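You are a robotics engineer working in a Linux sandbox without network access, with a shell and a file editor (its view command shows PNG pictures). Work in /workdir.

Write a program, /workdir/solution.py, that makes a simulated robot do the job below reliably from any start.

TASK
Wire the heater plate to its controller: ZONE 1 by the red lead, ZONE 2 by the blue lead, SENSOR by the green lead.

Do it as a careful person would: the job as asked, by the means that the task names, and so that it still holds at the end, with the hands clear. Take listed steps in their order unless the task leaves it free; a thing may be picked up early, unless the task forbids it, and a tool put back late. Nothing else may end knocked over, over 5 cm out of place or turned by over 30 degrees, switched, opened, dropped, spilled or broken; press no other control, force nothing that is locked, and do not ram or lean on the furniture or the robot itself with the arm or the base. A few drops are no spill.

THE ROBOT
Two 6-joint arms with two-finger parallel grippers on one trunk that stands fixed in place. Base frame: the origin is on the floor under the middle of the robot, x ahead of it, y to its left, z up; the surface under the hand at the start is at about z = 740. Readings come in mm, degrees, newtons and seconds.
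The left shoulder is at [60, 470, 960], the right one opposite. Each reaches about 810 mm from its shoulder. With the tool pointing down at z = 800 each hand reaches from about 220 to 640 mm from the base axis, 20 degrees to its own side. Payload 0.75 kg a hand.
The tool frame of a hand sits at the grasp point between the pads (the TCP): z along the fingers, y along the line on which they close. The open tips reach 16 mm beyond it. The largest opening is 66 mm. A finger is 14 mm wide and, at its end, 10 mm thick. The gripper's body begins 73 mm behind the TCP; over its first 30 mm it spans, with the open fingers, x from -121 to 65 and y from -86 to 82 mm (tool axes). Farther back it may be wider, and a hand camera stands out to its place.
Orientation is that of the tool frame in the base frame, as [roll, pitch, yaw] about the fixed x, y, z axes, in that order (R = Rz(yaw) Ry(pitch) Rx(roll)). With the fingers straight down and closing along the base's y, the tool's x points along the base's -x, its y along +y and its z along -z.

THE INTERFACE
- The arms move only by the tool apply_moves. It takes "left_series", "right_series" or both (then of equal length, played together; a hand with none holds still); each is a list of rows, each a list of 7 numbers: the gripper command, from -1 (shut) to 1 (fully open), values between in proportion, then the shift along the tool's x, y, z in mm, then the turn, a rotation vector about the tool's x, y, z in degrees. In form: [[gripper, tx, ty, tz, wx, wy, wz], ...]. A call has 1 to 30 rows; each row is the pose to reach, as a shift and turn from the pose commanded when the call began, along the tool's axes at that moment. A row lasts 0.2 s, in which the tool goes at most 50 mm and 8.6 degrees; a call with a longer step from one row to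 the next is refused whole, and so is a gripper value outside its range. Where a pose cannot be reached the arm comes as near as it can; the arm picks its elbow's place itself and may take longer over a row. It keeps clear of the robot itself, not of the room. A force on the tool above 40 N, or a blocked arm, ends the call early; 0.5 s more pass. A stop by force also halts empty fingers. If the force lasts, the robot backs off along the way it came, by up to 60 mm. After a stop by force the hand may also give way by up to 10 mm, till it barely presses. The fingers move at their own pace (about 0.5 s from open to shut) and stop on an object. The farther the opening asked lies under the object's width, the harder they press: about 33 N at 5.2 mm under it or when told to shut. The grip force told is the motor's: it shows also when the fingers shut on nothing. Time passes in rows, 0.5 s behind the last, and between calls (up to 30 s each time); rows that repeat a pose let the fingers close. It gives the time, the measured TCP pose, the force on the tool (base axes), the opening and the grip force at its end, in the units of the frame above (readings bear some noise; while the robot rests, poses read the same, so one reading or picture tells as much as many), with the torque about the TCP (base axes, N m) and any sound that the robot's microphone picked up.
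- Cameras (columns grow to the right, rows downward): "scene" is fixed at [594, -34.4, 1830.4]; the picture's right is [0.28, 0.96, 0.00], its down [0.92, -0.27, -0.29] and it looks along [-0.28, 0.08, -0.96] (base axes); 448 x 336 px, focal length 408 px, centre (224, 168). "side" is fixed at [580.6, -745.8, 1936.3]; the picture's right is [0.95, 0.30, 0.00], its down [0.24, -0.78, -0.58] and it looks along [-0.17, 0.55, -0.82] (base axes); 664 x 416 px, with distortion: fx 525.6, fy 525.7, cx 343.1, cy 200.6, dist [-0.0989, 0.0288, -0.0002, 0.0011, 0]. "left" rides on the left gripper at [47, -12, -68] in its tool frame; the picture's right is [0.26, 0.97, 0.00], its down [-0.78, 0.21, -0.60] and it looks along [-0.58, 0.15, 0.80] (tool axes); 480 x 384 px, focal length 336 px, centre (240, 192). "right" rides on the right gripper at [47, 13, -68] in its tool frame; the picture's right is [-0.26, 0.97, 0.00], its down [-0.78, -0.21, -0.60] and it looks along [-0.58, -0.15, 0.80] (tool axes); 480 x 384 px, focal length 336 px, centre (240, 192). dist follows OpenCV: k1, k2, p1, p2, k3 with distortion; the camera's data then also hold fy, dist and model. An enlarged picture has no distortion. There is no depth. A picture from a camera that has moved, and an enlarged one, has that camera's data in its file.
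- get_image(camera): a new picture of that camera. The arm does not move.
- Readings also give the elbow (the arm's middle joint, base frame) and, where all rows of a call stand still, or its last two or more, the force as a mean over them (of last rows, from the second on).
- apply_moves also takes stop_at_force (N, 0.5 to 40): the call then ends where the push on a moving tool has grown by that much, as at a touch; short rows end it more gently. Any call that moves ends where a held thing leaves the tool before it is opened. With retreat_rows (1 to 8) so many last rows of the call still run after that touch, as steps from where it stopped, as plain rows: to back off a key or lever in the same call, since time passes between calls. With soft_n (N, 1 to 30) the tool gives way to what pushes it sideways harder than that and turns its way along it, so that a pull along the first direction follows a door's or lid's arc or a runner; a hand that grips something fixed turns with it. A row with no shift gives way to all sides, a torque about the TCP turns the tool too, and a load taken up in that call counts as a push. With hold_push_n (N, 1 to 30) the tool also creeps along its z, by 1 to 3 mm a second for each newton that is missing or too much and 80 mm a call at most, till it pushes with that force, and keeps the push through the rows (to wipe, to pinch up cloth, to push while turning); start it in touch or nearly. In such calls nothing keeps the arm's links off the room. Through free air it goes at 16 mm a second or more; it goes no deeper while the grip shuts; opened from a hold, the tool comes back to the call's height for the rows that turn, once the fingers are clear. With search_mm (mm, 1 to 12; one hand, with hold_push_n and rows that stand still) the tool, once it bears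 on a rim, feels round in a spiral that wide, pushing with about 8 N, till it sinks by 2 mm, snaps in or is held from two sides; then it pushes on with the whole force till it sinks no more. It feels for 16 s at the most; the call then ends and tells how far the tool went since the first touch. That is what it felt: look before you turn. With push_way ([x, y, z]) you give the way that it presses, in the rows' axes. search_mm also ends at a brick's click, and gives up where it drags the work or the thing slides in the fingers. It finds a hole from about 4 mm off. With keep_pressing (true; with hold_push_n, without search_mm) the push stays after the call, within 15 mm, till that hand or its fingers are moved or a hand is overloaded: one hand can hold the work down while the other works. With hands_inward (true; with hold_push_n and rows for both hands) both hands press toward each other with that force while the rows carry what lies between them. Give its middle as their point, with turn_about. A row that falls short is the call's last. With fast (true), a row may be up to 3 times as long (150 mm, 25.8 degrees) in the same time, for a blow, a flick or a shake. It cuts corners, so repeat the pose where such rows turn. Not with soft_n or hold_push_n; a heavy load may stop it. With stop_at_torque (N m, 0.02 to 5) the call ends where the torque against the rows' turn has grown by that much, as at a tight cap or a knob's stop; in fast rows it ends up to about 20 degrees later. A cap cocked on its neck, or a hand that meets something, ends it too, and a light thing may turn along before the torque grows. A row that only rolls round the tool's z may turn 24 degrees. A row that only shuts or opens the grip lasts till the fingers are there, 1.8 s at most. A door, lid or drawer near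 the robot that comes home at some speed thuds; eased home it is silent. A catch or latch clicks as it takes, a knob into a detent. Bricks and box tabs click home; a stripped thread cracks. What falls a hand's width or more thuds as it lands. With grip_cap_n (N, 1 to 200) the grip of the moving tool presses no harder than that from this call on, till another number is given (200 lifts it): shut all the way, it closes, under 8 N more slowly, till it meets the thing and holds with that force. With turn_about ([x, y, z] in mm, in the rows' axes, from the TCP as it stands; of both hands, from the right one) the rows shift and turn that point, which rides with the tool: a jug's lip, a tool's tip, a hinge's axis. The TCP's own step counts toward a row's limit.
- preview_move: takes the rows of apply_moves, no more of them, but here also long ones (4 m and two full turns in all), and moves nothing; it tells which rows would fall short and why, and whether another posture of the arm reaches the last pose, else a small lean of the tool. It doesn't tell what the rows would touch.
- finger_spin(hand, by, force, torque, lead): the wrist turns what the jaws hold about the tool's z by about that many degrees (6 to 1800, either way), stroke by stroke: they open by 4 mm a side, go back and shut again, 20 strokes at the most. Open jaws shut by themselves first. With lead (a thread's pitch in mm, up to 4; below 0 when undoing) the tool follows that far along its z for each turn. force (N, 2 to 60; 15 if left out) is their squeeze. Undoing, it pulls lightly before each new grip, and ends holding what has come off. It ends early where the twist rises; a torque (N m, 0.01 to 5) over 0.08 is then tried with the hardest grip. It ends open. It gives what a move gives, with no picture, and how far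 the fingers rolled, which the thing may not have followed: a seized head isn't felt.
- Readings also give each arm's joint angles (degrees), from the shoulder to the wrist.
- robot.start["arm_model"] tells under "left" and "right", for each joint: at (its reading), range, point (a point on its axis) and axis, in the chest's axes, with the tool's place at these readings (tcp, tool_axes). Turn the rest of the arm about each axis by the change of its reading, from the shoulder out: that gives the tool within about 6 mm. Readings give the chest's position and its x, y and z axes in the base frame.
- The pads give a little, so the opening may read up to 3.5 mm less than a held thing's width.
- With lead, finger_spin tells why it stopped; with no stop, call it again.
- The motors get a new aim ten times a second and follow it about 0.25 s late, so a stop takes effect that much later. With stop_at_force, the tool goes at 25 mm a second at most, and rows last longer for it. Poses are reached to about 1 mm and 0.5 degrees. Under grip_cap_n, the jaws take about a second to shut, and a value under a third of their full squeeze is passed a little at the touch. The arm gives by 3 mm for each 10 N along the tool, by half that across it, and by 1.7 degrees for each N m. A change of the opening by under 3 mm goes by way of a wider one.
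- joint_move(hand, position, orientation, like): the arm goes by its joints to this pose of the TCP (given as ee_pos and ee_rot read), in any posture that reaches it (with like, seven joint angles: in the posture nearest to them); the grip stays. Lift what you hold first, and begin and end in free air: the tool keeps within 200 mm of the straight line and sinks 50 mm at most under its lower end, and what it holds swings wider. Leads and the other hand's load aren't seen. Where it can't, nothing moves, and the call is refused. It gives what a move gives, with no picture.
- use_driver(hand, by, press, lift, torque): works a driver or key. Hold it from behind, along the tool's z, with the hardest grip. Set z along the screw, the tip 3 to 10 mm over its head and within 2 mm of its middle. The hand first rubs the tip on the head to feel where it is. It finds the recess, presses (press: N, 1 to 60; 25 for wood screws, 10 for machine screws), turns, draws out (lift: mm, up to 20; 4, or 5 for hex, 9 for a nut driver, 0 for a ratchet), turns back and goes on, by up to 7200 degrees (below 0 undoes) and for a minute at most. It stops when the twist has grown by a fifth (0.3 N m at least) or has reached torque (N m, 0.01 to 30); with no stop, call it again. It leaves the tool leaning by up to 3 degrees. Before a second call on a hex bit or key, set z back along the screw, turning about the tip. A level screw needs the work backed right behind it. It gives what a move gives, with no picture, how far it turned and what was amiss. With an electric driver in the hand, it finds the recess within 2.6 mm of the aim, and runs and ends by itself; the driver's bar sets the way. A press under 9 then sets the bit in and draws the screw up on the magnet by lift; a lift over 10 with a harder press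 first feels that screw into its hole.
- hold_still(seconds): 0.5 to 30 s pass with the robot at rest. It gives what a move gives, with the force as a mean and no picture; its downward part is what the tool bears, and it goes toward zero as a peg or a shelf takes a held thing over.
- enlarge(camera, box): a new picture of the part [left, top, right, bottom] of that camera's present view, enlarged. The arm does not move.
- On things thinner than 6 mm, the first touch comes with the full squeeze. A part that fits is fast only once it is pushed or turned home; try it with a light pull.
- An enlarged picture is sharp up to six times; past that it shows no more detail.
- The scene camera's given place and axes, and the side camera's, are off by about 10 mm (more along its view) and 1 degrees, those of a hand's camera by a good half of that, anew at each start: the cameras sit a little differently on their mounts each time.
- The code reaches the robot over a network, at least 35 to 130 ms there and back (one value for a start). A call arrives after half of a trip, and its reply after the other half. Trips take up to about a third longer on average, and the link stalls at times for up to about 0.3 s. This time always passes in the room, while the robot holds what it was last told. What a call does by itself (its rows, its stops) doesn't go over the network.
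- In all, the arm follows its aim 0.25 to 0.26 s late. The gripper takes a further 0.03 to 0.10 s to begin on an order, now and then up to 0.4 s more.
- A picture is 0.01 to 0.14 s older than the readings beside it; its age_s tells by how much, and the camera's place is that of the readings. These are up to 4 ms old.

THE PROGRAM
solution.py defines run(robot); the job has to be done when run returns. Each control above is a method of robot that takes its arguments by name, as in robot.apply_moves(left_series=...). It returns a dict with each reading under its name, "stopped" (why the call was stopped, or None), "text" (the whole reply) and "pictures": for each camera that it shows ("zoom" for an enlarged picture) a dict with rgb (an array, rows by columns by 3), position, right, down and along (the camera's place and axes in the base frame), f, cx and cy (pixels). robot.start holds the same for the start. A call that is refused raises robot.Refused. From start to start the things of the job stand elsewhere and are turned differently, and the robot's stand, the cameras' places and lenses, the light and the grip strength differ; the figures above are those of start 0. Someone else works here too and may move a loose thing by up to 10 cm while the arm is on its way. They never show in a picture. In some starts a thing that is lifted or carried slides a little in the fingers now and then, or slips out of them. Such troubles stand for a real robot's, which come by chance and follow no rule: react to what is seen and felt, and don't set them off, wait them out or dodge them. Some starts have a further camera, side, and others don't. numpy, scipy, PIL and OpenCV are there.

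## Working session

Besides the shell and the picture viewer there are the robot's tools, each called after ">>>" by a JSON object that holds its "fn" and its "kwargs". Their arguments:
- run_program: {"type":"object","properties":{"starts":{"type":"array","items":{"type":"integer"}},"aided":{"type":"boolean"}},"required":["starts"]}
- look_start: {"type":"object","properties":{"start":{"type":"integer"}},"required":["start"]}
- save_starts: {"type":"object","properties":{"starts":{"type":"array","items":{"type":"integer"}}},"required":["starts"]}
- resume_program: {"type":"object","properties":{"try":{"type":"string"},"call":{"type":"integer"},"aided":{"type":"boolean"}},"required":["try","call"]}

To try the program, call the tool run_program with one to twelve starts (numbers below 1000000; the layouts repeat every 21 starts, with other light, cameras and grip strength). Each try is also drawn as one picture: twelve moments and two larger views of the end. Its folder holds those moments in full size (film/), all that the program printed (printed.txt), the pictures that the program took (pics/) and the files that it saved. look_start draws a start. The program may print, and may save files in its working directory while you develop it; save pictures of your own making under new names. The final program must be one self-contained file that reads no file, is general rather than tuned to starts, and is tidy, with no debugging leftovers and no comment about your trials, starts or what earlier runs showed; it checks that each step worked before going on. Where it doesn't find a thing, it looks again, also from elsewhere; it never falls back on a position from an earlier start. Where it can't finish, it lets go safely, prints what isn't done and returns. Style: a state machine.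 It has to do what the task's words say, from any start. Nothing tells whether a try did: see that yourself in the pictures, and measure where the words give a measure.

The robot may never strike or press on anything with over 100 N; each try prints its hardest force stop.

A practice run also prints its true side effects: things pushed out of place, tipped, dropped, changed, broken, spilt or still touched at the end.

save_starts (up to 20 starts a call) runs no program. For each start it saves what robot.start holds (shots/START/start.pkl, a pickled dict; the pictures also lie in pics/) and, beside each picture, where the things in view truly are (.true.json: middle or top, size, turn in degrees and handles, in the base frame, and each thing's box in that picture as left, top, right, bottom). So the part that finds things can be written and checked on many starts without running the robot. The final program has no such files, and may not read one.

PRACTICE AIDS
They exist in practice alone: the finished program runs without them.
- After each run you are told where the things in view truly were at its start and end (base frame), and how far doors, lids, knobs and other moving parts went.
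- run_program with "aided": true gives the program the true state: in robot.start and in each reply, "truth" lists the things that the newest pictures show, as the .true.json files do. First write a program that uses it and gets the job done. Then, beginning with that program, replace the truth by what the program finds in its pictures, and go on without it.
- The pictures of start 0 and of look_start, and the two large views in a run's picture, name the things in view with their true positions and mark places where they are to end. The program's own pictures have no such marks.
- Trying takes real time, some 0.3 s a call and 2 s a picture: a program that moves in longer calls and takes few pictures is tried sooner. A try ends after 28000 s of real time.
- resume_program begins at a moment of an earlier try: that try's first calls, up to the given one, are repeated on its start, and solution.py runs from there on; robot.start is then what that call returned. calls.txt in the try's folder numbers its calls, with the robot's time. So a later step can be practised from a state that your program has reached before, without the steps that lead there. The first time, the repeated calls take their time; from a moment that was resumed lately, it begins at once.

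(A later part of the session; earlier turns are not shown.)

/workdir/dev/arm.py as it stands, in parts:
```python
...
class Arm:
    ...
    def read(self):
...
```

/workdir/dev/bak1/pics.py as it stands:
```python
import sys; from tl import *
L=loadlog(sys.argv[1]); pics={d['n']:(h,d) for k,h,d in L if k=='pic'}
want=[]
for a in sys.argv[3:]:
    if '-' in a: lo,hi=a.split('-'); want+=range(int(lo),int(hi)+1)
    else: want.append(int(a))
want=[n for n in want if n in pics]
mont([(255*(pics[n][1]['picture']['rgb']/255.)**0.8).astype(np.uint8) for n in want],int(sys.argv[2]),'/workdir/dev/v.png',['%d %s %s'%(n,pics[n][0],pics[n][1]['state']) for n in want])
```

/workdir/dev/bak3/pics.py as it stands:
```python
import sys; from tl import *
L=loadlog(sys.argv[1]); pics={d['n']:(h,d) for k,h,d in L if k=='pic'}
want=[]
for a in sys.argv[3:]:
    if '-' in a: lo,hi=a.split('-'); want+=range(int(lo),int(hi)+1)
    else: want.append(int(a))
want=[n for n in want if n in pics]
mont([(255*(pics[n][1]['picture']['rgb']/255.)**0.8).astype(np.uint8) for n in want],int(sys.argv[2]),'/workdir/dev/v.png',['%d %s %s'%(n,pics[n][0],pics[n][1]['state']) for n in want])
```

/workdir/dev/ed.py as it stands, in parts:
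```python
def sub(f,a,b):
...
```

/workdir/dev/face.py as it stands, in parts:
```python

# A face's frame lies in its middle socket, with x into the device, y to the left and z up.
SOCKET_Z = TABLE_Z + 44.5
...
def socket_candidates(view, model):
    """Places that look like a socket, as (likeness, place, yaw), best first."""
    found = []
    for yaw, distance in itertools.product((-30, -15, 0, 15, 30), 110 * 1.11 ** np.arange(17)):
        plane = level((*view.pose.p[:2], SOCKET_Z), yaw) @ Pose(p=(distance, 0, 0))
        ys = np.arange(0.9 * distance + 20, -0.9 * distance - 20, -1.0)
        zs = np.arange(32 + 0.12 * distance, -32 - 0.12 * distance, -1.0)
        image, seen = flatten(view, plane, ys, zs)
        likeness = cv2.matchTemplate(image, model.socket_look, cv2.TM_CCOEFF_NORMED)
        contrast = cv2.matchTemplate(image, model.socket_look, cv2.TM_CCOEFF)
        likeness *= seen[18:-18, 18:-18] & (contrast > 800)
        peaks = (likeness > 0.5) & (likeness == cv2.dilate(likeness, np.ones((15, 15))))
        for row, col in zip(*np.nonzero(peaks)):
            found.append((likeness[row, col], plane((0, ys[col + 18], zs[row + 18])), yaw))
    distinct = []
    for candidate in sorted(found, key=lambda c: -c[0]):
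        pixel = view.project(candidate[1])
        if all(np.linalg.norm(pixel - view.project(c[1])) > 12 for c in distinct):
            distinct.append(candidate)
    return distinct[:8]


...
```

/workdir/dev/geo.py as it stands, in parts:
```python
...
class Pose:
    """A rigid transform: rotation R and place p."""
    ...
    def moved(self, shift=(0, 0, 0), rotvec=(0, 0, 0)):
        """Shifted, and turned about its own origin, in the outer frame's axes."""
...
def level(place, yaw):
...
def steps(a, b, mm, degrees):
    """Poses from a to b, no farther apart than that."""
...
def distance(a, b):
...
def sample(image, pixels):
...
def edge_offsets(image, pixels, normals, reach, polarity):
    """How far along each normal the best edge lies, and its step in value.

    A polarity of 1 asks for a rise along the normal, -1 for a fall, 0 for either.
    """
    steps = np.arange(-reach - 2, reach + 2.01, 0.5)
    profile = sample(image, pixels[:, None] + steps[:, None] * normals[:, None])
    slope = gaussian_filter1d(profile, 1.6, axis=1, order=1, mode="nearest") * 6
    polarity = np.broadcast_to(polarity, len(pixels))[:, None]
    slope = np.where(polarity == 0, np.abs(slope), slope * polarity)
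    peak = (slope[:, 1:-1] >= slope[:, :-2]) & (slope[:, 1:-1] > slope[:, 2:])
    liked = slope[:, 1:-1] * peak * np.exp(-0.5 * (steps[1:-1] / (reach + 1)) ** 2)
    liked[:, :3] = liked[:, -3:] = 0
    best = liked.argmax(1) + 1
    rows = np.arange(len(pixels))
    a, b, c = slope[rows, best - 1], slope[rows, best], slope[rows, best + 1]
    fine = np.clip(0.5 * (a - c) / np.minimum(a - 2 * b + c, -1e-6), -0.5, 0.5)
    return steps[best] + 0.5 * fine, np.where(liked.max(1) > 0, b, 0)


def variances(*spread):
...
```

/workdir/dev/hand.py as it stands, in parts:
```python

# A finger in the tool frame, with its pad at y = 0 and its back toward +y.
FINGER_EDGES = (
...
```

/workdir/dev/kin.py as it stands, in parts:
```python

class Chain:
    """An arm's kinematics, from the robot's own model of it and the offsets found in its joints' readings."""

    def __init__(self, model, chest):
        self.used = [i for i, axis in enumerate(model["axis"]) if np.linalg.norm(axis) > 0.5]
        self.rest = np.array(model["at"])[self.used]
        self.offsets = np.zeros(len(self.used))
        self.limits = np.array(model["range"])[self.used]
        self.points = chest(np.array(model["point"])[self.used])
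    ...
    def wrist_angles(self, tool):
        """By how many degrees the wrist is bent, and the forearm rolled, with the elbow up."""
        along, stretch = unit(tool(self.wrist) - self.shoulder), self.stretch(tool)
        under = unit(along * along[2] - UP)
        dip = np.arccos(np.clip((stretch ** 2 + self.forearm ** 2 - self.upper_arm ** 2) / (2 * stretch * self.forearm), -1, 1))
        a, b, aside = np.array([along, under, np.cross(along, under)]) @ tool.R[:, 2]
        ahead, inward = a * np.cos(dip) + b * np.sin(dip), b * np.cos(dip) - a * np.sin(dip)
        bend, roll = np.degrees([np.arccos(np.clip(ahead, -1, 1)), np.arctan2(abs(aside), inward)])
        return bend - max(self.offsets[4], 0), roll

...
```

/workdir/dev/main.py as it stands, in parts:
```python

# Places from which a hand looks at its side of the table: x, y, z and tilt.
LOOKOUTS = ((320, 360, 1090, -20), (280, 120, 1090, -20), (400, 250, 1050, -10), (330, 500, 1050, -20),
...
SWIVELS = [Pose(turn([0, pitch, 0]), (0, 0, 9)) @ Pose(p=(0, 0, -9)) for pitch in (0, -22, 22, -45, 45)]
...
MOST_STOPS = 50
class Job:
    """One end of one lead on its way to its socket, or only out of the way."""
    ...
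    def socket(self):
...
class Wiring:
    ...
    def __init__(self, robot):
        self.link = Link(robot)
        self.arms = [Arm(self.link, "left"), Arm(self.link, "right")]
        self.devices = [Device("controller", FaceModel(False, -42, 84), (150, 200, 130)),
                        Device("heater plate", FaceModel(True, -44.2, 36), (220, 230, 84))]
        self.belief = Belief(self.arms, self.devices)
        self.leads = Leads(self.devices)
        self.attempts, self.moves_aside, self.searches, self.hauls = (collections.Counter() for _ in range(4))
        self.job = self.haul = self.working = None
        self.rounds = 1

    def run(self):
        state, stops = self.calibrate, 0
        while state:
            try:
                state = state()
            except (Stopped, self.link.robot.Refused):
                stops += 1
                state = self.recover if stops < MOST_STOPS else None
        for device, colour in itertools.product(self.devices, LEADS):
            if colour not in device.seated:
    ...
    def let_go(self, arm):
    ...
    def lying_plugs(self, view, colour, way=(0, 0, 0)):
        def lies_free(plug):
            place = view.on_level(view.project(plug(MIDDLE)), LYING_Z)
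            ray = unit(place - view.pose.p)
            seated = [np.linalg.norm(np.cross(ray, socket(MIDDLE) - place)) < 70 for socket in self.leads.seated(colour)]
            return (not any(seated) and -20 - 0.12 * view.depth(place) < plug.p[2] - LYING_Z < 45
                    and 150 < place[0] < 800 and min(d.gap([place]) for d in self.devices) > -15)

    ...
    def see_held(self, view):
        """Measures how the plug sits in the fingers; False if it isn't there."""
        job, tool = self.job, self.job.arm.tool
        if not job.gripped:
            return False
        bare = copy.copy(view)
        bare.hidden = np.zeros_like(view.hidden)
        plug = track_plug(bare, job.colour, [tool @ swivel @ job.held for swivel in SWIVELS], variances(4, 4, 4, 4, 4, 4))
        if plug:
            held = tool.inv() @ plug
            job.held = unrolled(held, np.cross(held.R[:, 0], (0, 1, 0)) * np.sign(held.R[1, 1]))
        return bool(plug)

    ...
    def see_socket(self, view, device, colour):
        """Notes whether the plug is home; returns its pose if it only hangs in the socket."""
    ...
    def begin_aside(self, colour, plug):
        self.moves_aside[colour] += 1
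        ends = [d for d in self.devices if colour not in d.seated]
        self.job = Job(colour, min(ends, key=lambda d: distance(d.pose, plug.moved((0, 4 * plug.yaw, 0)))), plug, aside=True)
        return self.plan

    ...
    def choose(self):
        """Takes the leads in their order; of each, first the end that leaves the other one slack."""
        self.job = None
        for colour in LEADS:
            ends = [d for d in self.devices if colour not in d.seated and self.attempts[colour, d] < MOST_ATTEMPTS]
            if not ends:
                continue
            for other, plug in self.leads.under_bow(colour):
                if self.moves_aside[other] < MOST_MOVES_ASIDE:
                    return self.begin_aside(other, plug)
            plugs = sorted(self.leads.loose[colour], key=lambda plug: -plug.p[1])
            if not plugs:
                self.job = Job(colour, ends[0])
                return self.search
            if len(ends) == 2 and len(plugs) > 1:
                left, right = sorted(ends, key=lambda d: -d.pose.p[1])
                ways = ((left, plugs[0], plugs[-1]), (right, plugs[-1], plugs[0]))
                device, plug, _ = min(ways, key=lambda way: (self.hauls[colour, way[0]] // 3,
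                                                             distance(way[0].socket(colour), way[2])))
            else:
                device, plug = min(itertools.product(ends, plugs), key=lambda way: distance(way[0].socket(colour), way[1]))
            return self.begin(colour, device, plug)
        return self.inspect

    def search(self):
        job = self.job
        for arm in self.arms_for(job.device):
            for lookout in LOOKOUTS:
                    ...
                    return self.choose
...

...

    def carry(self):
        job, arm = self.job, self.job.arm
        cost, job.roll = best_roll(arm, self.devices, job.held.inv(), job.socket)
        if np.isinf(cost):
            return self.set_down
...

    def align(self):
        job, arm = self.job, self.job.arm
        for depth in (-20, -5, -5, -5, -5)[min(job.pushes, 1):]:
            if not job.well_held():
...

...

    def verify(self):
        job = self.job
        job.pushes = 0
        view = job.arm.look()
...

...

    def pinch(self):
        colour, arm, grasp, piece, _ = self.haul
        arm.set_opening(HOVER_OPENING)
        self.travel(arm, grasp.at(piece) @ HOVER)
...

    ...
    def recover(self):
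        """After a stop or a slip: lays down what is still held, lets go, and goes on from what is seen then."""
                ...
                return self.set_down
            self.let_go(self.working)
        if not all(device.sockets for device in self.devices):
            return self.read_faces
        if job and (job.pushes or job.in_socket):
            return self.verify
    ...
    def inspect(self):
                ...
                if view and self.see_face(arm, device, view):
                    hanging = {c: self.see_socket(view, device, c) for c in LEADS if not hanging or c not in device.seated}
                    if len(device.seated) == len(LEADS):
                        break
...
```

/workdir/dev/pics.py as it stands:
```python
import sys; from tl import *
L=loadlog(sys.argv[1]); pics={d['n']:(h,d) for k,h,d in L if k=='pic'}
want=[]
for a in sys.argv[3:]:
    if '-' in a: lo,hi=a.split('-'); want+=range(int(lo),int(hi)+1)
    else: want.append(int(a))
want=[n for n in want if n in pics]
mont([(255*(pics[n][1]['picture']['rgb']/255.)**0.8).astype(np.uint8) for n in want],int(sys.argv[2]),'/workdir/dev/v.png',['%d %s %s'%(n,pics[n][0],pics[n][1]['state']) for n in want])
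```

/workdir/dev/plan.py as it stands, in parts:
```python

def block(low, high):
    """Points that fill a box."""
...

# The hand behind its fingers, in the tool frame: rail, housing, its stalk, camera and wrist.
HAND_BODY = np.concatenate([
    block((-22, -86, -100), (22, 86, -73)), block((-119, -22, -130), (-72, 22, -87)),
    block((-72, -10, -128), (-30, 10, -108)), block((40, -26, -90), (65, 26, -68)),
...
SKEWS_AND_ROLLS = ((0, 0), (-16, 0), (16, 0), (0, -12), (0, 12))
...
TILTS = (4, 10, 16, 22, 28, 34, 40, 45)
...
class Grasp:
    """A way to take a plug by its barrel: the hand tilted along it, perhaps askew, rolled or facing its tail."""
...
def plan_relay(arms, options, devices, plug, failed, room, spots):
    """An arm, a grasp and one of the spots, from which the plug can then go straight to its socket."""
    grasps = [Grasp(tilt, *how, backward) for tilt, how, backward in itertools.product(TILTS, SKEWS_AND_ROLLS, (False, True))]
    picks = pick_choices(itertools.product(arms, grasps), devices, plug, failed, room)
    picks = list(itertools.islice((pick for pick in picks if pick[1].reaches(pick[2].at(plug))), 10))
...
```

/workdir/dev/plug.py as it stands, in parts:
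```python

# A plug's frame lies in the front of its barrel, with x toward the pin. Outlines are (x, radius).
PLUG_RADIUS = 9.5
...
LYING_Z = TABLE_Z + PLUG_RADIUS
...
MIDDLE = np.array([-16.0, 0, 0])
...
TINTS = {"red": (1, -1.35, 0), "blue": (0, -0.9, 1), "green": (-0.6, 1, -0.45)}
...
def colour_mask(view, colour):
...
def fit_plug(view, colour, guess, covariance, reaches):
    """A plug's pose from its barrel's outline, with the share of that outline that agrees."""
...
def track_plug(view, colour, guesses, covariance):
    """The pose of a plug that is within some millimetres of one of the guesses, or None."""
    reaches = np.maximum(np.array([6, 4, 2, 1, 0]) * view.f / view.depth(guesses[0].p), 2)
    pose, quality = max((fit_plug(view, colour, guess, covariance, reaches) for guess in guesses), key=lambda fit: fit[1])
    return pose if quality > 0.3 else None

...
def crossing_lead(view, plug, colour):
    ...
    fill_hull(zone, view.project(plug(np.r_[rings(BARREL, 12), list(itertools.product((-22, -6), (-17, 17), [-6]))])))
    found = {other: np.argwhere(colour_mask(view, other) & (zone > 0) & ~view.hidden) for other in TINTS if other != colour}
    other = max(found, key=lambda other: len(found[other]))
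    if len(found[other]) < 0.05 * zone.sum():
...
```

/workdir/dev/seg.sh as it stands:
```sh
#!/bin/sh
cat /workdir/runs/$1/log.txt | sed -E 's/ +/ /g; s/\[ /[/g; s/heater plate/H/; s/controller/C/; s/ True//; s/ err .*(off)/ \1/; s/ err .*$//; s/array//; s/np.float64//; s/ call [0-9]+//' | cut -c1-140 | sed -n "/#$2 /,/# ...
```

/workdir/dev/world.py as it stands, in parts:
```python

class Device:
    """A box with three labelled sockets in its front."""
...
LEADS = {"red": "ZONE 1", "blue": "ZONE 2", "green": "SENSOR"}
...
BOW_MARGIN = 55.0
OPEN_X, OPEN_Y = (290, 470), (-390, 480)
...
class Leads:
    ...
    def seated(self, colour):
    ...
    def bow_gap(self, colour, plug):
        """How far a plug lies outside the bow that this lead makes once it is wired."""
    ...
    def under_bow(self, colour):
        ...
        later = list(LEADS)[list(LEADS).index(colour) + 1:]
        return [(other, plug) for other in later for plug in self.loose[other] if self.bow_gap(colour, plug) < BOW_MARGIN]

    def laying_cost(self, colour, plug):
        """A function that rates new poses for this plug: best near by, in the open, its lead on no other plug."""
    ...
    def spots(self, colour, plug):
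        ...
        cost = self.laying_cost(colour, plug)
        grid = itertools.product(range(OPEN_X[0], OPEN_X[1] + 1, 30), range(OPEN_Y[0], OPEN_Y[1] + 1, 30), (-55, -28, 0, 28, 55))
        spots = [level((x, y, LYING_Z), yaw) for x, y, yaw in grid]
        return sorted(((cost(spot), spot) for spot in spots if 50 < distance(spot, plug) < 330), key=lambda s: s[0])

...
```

```bash
cd /workdir/dev; ./seg.sh 024_start4 72 80; grep -n "#104\|#105" ../runs/024_start4/log.txt; python3 pics.py 024_start4 3 78 79 104
```

```text
 #72 held 17.4 [-2.3 -0.4 0. ] [-0. 1.1 -0.1] q0.65 T[319. -217. 792.] y223 t3
CARRY 325s
 #73 held 17.4 [-2.7 -0.4 -0.1] [-0. 1.7 -0.6] q0.65 T[519. -113. 860.] y192 t0
 #73 face 211/224 [587.3 -136.5 784.5] 11.0
ALIGN 333s 21 D467 [36.5 31.3 89.6 8.7 24.4 21.3]
 #74 held 17.4 [-2.4 -0.5 0. ] [-0. 1.1 -0.5] q0.65 T[527. -82. 783.] y191 t0
 #74 face 43/48 [587.4 -136.5 784.5] 10.9 off [-21.2 0.6 -1.7]
 #75 held 17.4 [-2.9 -0.4 0.2] [-0. 1.4 -0.6] q0.61 T[543. -79. 783.] y191 t0
 #75 face 44/55 [587.5 -136.5 784.5] 10.9 off [-6. 0.2 -1. ]
PUSH 340s
 off [-1.1 1.6 -1.4] F [-24.3 -10.9 7.6] 17.4 T[548. -78. 783.] y194 t0
 off [-0.5 1. -1.5] F [-27.1 -10.7 7.4] 17.4 T[548. -78. 783.] y193 t0
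 off [-0.6 1.3 -1.4] F [-22.2 -7.8 8.3] 17.4 T[548. -78. 783.] y192 t0
 off [-0.7 1.6 -1.4] F [-17.7 -5.1 7. ] 17.4 T[548. -78. 783.] y191 t0
 off [1.1 0.1 -0.4] F [-5.6 1.4 2. ] 17.0 T[550. -78. 783.] y170 t3
 off [1.1 0.7 -0.2] F [-3. 1.2 2. ] 17.0 T[550. -78. 783.] y170 t3
 off [0.8 1.1 -0.3] F [-4. -2.3 -2.1] 17.0 T[550. -78. 783.] y169 t3
 off [-15.5 0.1 -3.3] F [14.6 6.9 -7.7] 17.0 T[534. -81. 781.] y169 t3
 #76 held 17.0 [-2.2 -0.3 0.7] [-0. -2.5 0.4] q0.65 T[533. -81. 781.] y169 t3
ALIGN 346s 21 D494 [38.2 44.9 81.2 8.4 19.6 21.5]
 #77 held 17.0 [-3. -0.1 0.9] [-0. -2.1 0.4] q0.65 T[544. -79. 787.] y193 t0
 #77 face 42/52 [587.7 -136.5 784.5] 11.0 off [-4.6 0.3 2.6]
 #78 held 16.8 [-2.9 -0.3 0.5] [-0. -2.1 0.1] q0.59 T[544. -79. 784.] y190 t0
 #78 face 43/54 [587.6 -136.5 784.5] 11.0 off [-4.7 0.2 -0.3]
PUSH 351s
 off [2.1 0. 0.1] F [-18.4 -8.3 4.3] 16.5 T[551. -78. 784.] y159 t3
 off [3.8 0.2 -0.6] F [-19. -7.5 4.8] 16.5 T[553. -77. 784.] y151 t3
 off [5.2 -0.4 -1.2] F [-22.3 -8.5 5.9] 16.5 T[554. -77. 784.] y154 t3
 off [6.9 -0.5 -0.8] F [-27.1 -10.9 6.4] 16.5 T[555. -77. 784.] y156 t2
 off [7.3 -0.2 -1.5] F [-26.1 -9.4 5.7] 16.5 T[556. -77. 784.] y156 t2
 heard snap 
 off [9.8 -0.3 -0.4] F [-25.8 -7.5 4. ] 16.5 T[558. -76. 784.] y155 t3
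 off [9.8 0.4 0.2] F [-6.1 -2. 0.2] 16.5 T[558. -76. 784.] y157 t2
 #79 face 142/146 [587.6 -136.5 784.5] 11.0
 #79 socket blue [-1.8 0.1 0.6] q0.67 T[558. -76. 784.] y157 t2
SURVEY 360s
 #80 loose {'g': [(305, -267, -51)]}
315:  #104 face True 127/129 [ 588.  -136.   784.5] 11.1 err [-2.3 -2.7  2.9] [-0.4  0.7  0.7] [-0.2 -0.  -0.1  0.9 -0.3  1.3]
316:  #104 socket red True [-1.8  0.5  0.6] q0.82 T[ 581. -198.  785.] y9 t1
317:  #104 socket blue True [-2.6 -0.2  1. ] q0.73 T[558. -76. 784.] y158 t2
318:  #104 socket green True [-1.   0.2  0.6] q0.84 T[ 571. -137.  784.] y11 t2
319:  #105 face True 79/84 [505.4 179.9 784.4] 8.4 err [3.7 1.3 2.9] [-0.3  0.3  0.2] [-1.3  0.3 -0.1  3.3  2.3 -2.6]
320:  #105 socket red True [ 1.   0.4 -0.1] q0.84 T[481. 239. 785.] y9 t1
321:  #105 socket blue True [-0.7 -0.   0.8] q0.84 T[489. 178. 785.] y8 t1
322:  #105 socket green True [-0.2 -0.   0.3] q0.84 T[497. 116. 785.] y7 t0
```

View /workdir/dev/v.png

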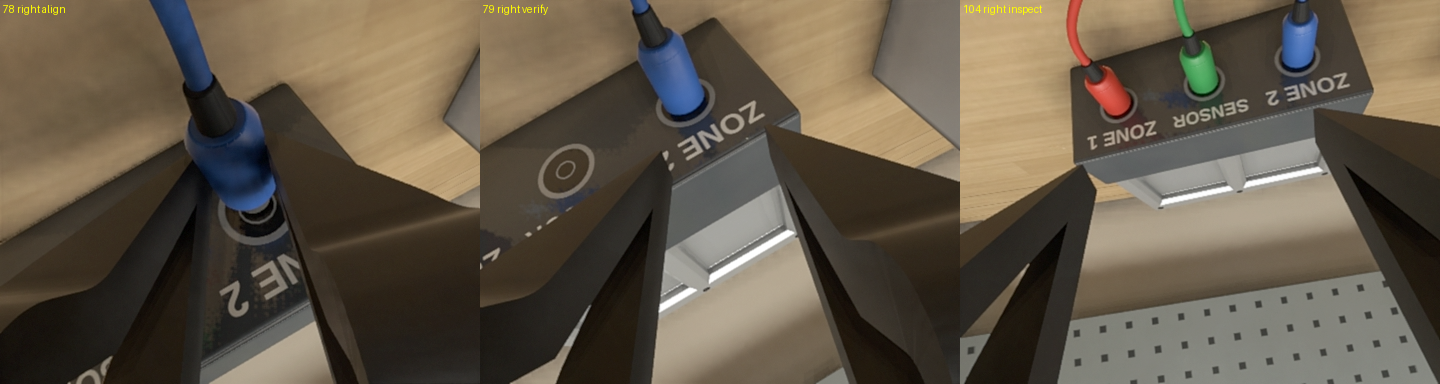

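```bash
cd /workdir/dev; cat build.sh; sh build.sh; awk 'length>120 {print FILENAME": "FNR": "length}' geo.py hand.py plug.py face.py kin.py arm.py world.py plan.py main.py; python3 -m pyflakes ../solution.py 2>&1 | head; python3 - <<'E'
import ast,re,collections
src=open('/workdir/solution.py').read()
t=ast.parse(src)
names=collections.Counter(re.findall(r'[A-Za-z_][A-Za-z_0-9]*',src))
print([n for n,c in names.items() if c==1 and any(isinstance(x,(ast.FunctionDef,ast.ClassDef)) and x.name==n or isinstance(x,ast.Name) and x.id==n or isinstance(x,ast.Attribute) and isinstance(x.ctx,ast.Store) and x.attr==n or isinstance(x,ast.arg) and x.arg==n for x in ast.walk(t))])
top={x.name for x in t.body if isinstance(x,(ast.FunctionDef,ast.ClassDef))}
for f in ast.walk(t):
    if isinstance(f,ast.FunctionDef):
        st={x.id for x in ast.walk(f) if isinstance(x,ast.Name) and isinstance(x.ctx,ast.Store)}|{a.arg for a in f.args.args}
        ld={x.id for x in ast.walk(f) if isinstance(x,ast.Name) and isinstance(x.ctx,ast.Load)}
        if st&top: print('shadow',f.name,st&top)
        if st-ld-{'_','self'}: print('unused',f.name,st-ld)
E
wc ../solution.py; head -20 ../solution.py
```

```text
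cd /workdir/dev; cat geo.py hand.py plug.py face.py kin.py arm.py world.py plan.py main.py "$@" > ../solution.py; python3 -c "import ast;ast.parse(open('../solution.py').read())"
plug.py: 91: 122
plug.py: 144: 124
kin.py: 34: 128
world.py: 132: 122
world.py: 163: 129
plan.py: 130: 126
main.py: 119: 121
main.py: 154: 122
main.py: 204: 125
main.py: 275: 123
main.py: 544: 123
python3.13: No module named pyflakes
['__matmul__', '__call__', 'tuple', 'Exception', 'str', 'slice']
shadow edge_offsets {'steps'}
shadow socket_candidates {'distance'}
unused match {'reach', 'pose'}
 1769  9724 82975 ../solution.py
import collections
import contextlib
import copy
import functools
import itertools

import cv2
import numpy as np
from scipy.ndimage import gaussian_filter1d, map_coordinates
from scipy.spatial.distance import cdist
from scipy.spatial.transform import Rotation

TABLE_Z = 740.0
UP = np.array([0.0, 0.0, 1.0])


def unit(v):
    return v / np.maximum(np.linalg.norm(v, axis=-1, keepdims=True), 1e-9)
```

```bash
cd /workdir/dev; python3 - <<'E'
from ed import *
sub('geo.py','import collections\n','''"""Wires the heater plate to its controller with the red, the blue and the green lead.

The hand cameras find the devices' faces, read their labels and find the plugs. Each plug is taken by
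its barrel, steered into its socket by sight and pushed till it snaps home; then it is checked by sight.
Lengths are in mm, angles in degrees and forces in N.
"""
import collections
''')
sub('geo.py','''TABLE_Z = 740.0''','''
# Geometry and pictures

TABLE_Z = 740.0''')
sub('geo.py','''    steps = np.arange(-reach - 2, reach + 2.01, 0.5)
    profile = sample(image, pixels[:, None] + steps[:, None] * normals[:, None])''','''    span = np.arange(-reach - 2, reach + 2.01, 0.5)
    profile = sample(image, pixels[:, None] + span[:, None] * normals[:, None])''')
sub('geo.py','(steps[1:-1] / (reach + 1))','(span[1:-1] / (reach + 1))')
sub('geo.py','return steps[best] + 0.5','return span[best] + 0.5')
sub('face.py','''    for yaw, distance in itertools.product((-30, -15, 0, 15, 30), 110 * 1.11 ** np.arange(17)):
        plane = level((*view.pose.p[:2], SOCKET_Z), yaw) @ Pose(p=(distance, 0, 0))
        ys = np.arange(0.9 * distance + 20, -0.9 * distance - 20, -1.0)
        zs = np.arange(32 + 0.12 * distance, -32 - 0.12 * distance, -1.0)
''','''    for yaw, away in itertools.product((-30, -15, 0, 15, 30), 110 * 1.11 ** np.arange(17)):
        plane = level((*view.pose.p[:2], SOCKET_Z), yaw) @ Pose(p=(away, 0, 0))
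        ys = np.arange(0.9 * away + 20, -0.9 * away - 20, -1.0)
        zs = np.arange(32 + 0.12 * away, -32 - 0.12 * away, -1.0)
''')
sub('hand.py','# A finger in the tool frame','# The hand\n\n# A finger in the tool frame')
sub('plug.py',"# A plug's frame lies","# Seeing plugs and leads\n\n# A plug's frame lies")
sub('face.py',"# A face's frame lies","# Seeing the devices\n\n# A face's frame lies")
sub('kin.py',"class Chain:","# The arms\n\nclass Chain:")
sub('world.py',"class Device:","# What is known of the table\n\nclass Device:")
sub('plan.py',"def block(low, high):","# Planning\n\ndef block(low, high):")
sub('main.py',"# Places from which a hand looks","# The job\n\n# Places from which a hand looks")
sub('plug.py','''    pose, quality = max((fit_plug(view, colour, guess, covariance, reaches) for guess in guesses), key=lambda fit: fit[1])
''','''    fits = [fit_plug(view, colour, guess, covariance, reaches) for guess in guesses]
    pose, quality = max(fits, key=lambda fit: fit[1])
''')
sub('plug.py','''    found = {other: np.argwhere(colour_mask(view, other) & (zone > 0) & ~view.hidden) for other in TINTS if other != colour}
''','''    in_view = (zone > 0) & ~view.hidden
    found = {other: np.argwhere(colour_mask(view, other) & in_view) for other in TINTS if other != colour}
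''')
sub('kin.py','''        dip = np.arccos(np.clip((stretch ** 2 + self.forearm ** 2 - self.upper_arm ** 2) / (2 * stretch * self.forearm), -1, 1))
''','''        cosine = (stretch ** 2 + self.forearm ** 2 - self.upper_arm ** 2) / (2 * stretch * self.forearm)
        dip = np.arccos(np.clip(cosine, -1, 1))
''')
sub('world.py','''        return [(other, plug) for other in later for plug in self.loose[other] if self.bow_gap(colour, plug) < BOW_MARGIN]
''','''        return [(other, plug) for other in later for plug in self.loose[other]
                if self.bow_gap(colour, plug) < BOW_MARGIN]
''')
sub('world.py','''        grid = itertools.product(range(OPEN_X[0], OPEN_X[1] + 1, 30), range(OPEN_Y[0], OPEN_Y[1] + 1, 30), (-55, -28, 0, 28, 55))
        spots = [level((x, y, LYING_Z), yaw) for x, y, yaw in grid]
''','''        xs, ys = (range(low, high + 1, 30) for low, high in (OPEN_X, OPEN_Y))
        spots = [level((x, y, LYING_Z), yaw) for x, y, yaw in itertools.product(xs, ys, (-55, -28, 0, 28, 55))]
''')
sub('plan.py','''    grasps = [Grasp(tilt, *how, backward) for tilt, how, backward in itertools.product(TILTS, SKEWS_AND_ROLLS, (False, True))]
''','''    grasps = [Grasp(tilt, *how, backward) for tilt in TILTS for how in SKEWS_AND_ROLLS for backward in (False, True)]
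''')
sub('main.py','''            seated = [np.linalg.norm(np.cross(ray, socket(MIDDLE) - place)) < 70 for socket in self.leads.seated(colour)]
''','''            seated = [np.linalg.norm(np.cross(ray, end(MIDDLE) - place)) < 70 for end in self.leads.seated(colour)]
''')
sub('main.py','''        plug = track_plug(bare, job.colour, [tool @ swivel @ job.held for swivel in SWIVELS], variances(4, 4, 4, 4, 4, 4))
''','''        guesses = [tool @ swivel @ job.held for swivel in SWIVELS]
        plug = track_plug(bare, job.colour, guesses, variances(4, 4, 4, 4, 4, 4))
''')
sub('main.py','''        self.job = Job(colour, min(ends, key=lambda d: distance(d.pose, plug.moved((0, 4 * plug.yaw, 0)))), plug, aside=True)
''','''        headed_for = plug.moved((0, 4 * plug.yaw, 0))
        self.job = Job(colour, min(ends, key=lambda d: distance(d.pose, headed_for)), plug, aside=True)
''')
sub('main.py','''                device, plug = min(itertools.product(ends, plugs), key=lambda way: distance(way[0].socket(colour), way[1]))
''','''                ways = itertools.product(ends, plugs)
                device, plug = min(ways, key=lambda way: distance(way[0].socket(colour), way[1]))
''')
sub('main.py','''                    hanging = {c: self.see_socket(view, device, c) for c in LEADS if not hanging or c not in device.seated}
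''','''                    doubtful = [colour for colour in LEADS if not hanging or colour not in device.seated]
                    hanging = {colour: self.see_socket(view, device, colour) for colour in doubtful}
''')
sub('main.py','''        self.rounds = 1

    def run(self):
        state, stops = self.calibrate, 0
        while state:
            try:
                state = state()
            except (Stopped, self.link.robot.Refused):
                stops += 1
                state = self.recover if stops < MOST_STOPS else None
''','''        self.rounds, self.stops = 1, 0

    def run(self):
        """Goes from state to state. A stopped or refused move, or a fit that breaks down, leads to recover."""
        state = self.calibrate
        while state and self.stops < 2 * MOST_STOPS:
            try:
                state = state()
            except (Stopped, self.link.robot.Refused, np.linalg.LinAlgError, cv2.error):
                self.stops += 1
                state = self.recover
''')
sub('main.py','''            self.let_go(self.working)
        if not all(device.sockets''','''            self.let_go(self.working)
        if self.stops >= MOST_STOPS:
            return self.finish
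        if not all(device.sockets''')
sub('main.py','''    def search(self):
''','''    def search(self):
        """Looks from more places for a plug of the job's lead."""
''')
sub('main.py','''    def carry(self):
''','''    def carry(self):
        """Brings the plug before its socket, and looks at both."""
''')
sub('main.py','''    def align(self):
''','''    def align(self):
        """Comes up to the socket by steps, till the pin is seen on its axis."""
''')
sub('main.py','''    def verify(self):
''','''    def verify(self):
        """Looks whether the plug is home; one that only hangs in the socket is taken again."""
''')
sub('main.py','''    def pinch(self):
''','''    def pinch(self):
        """Takes the lead itself off the table."""
''')
E
sh build.sh; awk 'length>120 {print FILENAME": "FNR": "length}' ../solution.py; sh build.sh dbg.py
```

```text
(no output)
```

>>> {"fn": "run_program", "kwargs": {"starts": [8,29,15,21,24,27], "aided": true}}

```text
start 8: the program ran to its end; ended at 490 s after 327 calls; force stops 0; side effects: none; picture: runs/025_start8/film.png
truly, at the start (base frame, mm): red lead middle [490.0, 57.0, 744.0]; red plug middle [577.0, 319.0, 749.0], turned -50.0 degrees; red plug middle [481.0, -218.0, 749.0], turned -150.0 degrees; blue lead middle [344.0, 20.0, 744.0]; blue plug middle [373.0, 295.0, 749.0], turned -36.0 degrees; blue plug middle [402.0, -250.0, 749.0], turned -136.0 degrees; green lead middle [319.0, -134.0, 744.0]; green plug middle [313.0, 144.0, 749.0], turned -27.0 degrees; green plug middle [413.0, -392.0, 749.0], turned -129.0 degrees; heater plate middle [666.0, -199.0, 781.0], turned -84.0 degrees; heat controller middle [638.0, 97.0, 805.0], turned -70.0 degrees
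truly, at the end (base frame, mm): red lead middle [427.0, -94.0, 761.0]; red plug middle [531.0, 123.0, 784.0], turned -70.0 degrees; red plug middle [546.0, -273.0, 785.0], turned -85.0 degrees; blue lead middle [400.0, -62.0, 765.0]; blue plug middle [553.0, 65.0, 784.0], turned -71.0 degrees; blue plug middle [534.0, -150.0, 785.0], turned -84.0 degrees; green lead middle [415.0, -122.0, 767.0]; green plug middle [574.0, 7.0, 785.0], turned -70.0 degrees; green plug middle [541.0, -212.0, 785.0], turned -84.0 degrees
pics 109 {'hover': 8, 'grip': 8, 'set_down': 1, 'push': 6, 'recover': 2, 'inspect': 1}

start 29: the program ran to its end; ended at 471 s after 314 calls; force stops 0; side effects: none; picture: runs/025_start29/film.png
truly, at the start (base frame, mm): red lead middle [490.0, 57.0, 744.0]; red plug middle [577.0, 319.0, 749.0], turned -50.0 degrees; red plug middle [481.0, -218.0, 749.0], turned -150.0 degrees; blue lead middle [344.0, 20.0, 744.0]; blue plug middle [373.0, 295.0, 749.0], turned -36.0 degrees; blue plug middle [402.0, -250.0, 749.0], turned -136.0 degrees; green lead middle [319.0, -134.0, 744.0]; green plug middle [313.0, 144.0, 749.0], turned -27.0 degrees; green plug middle [413.0, -392.0, 749.0], turned -129.0 degrees
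truly, at the end (base frame, mm): red lead middle [427.0, -94.0, 762.0]; red plug middle [530.0, 124.0, 785.0], turned -71.0 degrees; red plug middle [546.0, -274.0, 785.0], turned -84.0 degrees; blue lead middle [399.0, -62.0, 764.0]; blue plug middle [552.0, 65.0, 784.0], turned -71.0 degrees; blue plug middle [533.0, -150.0, 785.0], turned -84.0 degrees; green lead middle [414.0, -123.0, 766.0]; green plug middle [573.0, 7.0, 785.0], turned -70.0 degrees; green plug middle [541.0, -212.0, 785.0], turned -84.0 degrees
pics 102 {'hover': 7, 'grip': 7, 'set_down': 1, 'push': 7, 'inspect': 1}

start 15: the program ran to its end; ended at 478 s after 318 calls; force stops 0; side effects: none; picture: runs/025_start15/film.png
truly, at the start (base frame, mm): red lead middle [502.0, 73.0, 744.0]; red plug middle [542.0, 346.0, 749.0], turned -40.0 degrees; red plug middle [541.0, -200.0, 749.0], turned -140.0 degrees; blue lead middle [387.0, 0.0, 744.0]; blue plug middle [427.0, 273.0, 749.0], turned -40.0 degrees; blue plug middle [427.0, -273.0, 749.0], turned -140.0 degrees; green lead middle [289.0, 26.0, 744.0]; green plug middle [323.0, 300.0, 749.0], turned -39.0 degrees; green plug middle [333.0, -246.0, 749.0], turned -139.0 degrees; heat controller middle [634.0, 177.0, 805.0], turned -107.0 degrees; heater plate middle [707.0, -85.0, 781.0], turned -94.0 degrees
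truly, at the end (base frame, mm): red lead middle [470.0, 76.0, 760.0]; red plug middle [564.0, 262.0, 785.0], turned -106.0 degrees; red plug middle [576.0, -138.0, 785.0], turned -94.0 degrees; blue lead middle [425.0, 97.0, 764.0]; blue plug middle [547.0, 203.0, 785.0], turned -107.0 degrees; blue plug middle [586.0, -15.0, 785.0], turned -92.0 degrees; green lead middle [414.0, 37.0, 763.0]; green plug middle [528.0, 144.0, 785.0], turned -106.0 degrees; green plug middle [581.0, -76.0, 785.0], turned -95.0 degrees; heat controller middle [634.0, 177.0, 805.0], turned -107.0 degrees
pics 102 {'hover': 8, 'grip': 8, 'set_down': 2, 'push': 6, 'inspect': 1}

start 21: the program ran to its end; ended at 534 s after 367 calls; force stops 0; side effects: none; picture: runs/025_start21/film.png
truly, at the start (base frame, mm): red lead middle [464.0, 121.0, 744.0]; red plug middle [530.0, 389.0, 749.0], turned -46.0 degrees; red plug middle [475.0, -154.0, 749.0], turned -146.0 degrees; blue lead middle [299.0, 73.0, 744.0]; blue plug middle [342.0, 346.0, 749.0], turned -41.0 degrees; blue plug middle [335.0, -200.0, 749.0], turned -141.0 degrees; green lead middle [353.0, -79.0, 748.0]; green plug middle [435.0, 186.0, 749.0], turned -48.0 degrees; green plug middle [358.0, -354.0, 749.0], turned -148.0 degrees; heat controller middle [583.0, 199.0, 805.0], turned -78.0 degrees
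truly, at the end (base frame, mm): red lead middle [409.0, 29.0, 760.0]; red plug middle [480.0, 240.0, 785.0], turned -78.0 degrees; red plug middle [560.0, -152.0, 784.0], turned -92.0 degrees; blue lead middle [399.0, 25.0, 765.0]; blue plug middle [494.0, 179.0, 785.0], turned -77.0 degrees; blue plug middle [565.0, -29.0, 785.0], turned -92.0 degrees; green lead middle [396.0, -20.0, 770.0]; green plug middle [508.0, 119.0, 785.0], turned -77.0 degrees; green plug middle [562.0, -91.0, 785.0], turned -91.0 degrees; heat controller middle [583.0, 199.0, 805.0], turned -78.0 degrees
pics 115 {'hover': 8, 'grip': 8, 'set_down': 2, 'push': 8, 'inspect': 1}

start 24: the program ran to its end; ended at 522 s after 361 calls; force stops 0; side effects: none; picture: runs/025_start24/film.png
truly, at the start (base frame, mm): red lead middle [428.0, 109.0, 744.0]; red plug middle [454.0, 383.0, 749.0], turned -37.0 degrees; red plug middle [480.0, -162.0, 749.0], turned -137.0 degrees; blue lead middle [383.0, 18.0, 744.0]; blue plug middle [458.0, 282.0, 750.0], turned -48.0 degrees; blue plug middle [385.0, -258.0, 749.0], turned -148.0 degrees; green lead middle [252.0, 23.0, 744.0]; green plug middle [262.0, 299.0, 749.0], turned -34.0 degrees; green plug middle [319.0, -244.0, 749.0], turned -134.0 degrees; heater plate middle [660.0, -44.0, 781.0], turned -76.0 degrees
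truly, at the end (base frame, mm): red lead middle [443.0, 68.0, 759.0]; red plug middle [505.0, 302.0, 784.0], turned -77.0 degrees; red plug middle [552.0, -134.0, 784.0], turned -77.0 degrees; blue lead middle [382.0, 92.0, 762.0]; blue plug middle [519.0, 242.0, 785.0], turned -77.0 degrees; blue plug middle [522.0, -14.0, 785.0], turned -76.0 degrees; green lead middle [397.0, 28.0, 767.0]; green plug middle [534.0, 182.0, 785.0], turned -76.0 degrees; green plug middle [537.0, -74.0, 785.0], turned -76.0 degrees; heat controller middle [608.0, 263.0, 805.0], turned -77.0 degrees
pics 110 {'hover': 8, 'grip': 8, 'set_down': 2, 'push': 9, 'inspect': 1}

start 27: the program ran to its end; ended at 443 s after 315 calls; force stops 1, the hardest at 40 N; side effects: none; picture: runs/025_start27/film.png
truly, at the start (base frame, mm): red lead middle [412.0, 169.0, 744.0]; red plug middle [455.0, 442.0, 749.0], turned -41.0 degrees; red plug middle [448.0, -104.0, 749.0], turned -141.0 degrees; blue lead middle [370.0, 37.0, 744.0]; blue plug middle [442.0, 302.0, 750.0], turned -47.0 degrees; blue plug middle [376.0, -239.0, 749.0], turned -147.0 degrees; green lead middle [265.0, 124.0, 744.0]; green plug middle [320.0, 394.0, 749.0], turned -43.0 degrees; green plug middle [289.0, -151.0, 749.0], turned -143.0 degrees; heat controller middle [606.0, 273.0, 805.0], turned -114.0 degrees
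truly, at the end (base frame, mm): red lead middle [456.0, 153.0, 771.0]; red plug middle [548.0, 365.0, 785.0], turned -111.0 degrees; red plug middle [503.0, -78.0, 785.0], turned -84.0 degrees; blue lead middle [373.0, 190.0, 764.0]; blue plug middle [522.0, 310.0, 785.0], turned -113.0 degrees; blue plug middle [486.0, 43.0, 785.0], turned -80.0 degrees; green lead middle [365.0, 131.0, 764.0]; green plug middle [497.0, 253.0, 784.0], turned -114.0 degrees; green plug middle [494.0, -18.0, 785.0], turned -81.0 degrees; heat controller middle [606.0, 273.0, 805.0], turned -114.0 degrees
pics 101 {'hover': 7, 'grip': 7, 'set_down': 1, 'push': 6, 'inspect': 1}
```

```bash
cd /workdir/dev; python3 an.py 025 | grep -v "push snap *$" | head -40; sh build.sh; grep -n -i "truth\|debug\|open(\|pickle\|start [0-9]" ../solution.py; cp ../solution.py final_v1.py
```

```text
025_start15 
  [blue C ASIDE #12] h(L 22 0 0 0) SET_DOWN@17 
025_start21 
  [green C ASIDE #12] h(L 34 0 0 0) SET_DOWN@17 
025_start24 
  [blue C ASIDE #12] h(L 34 0 0 0) SET_DOWN@17 
025_start27 
  [blue C ASIDE #12] h(L 34 -16 0 0) SET_DOWN@17 
025_start29 
  [blue H ASIDE #12] h(R 22 0 0 0) SET_DOWN@17 
025_start8 
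  [blue H ASIDE #13] h(R 22 0 0 0) held?grip@18 RECOVER@18 SLIP:recover RECOVER@18 h(R 22 0 0 0) SET_DOWN@28 
```

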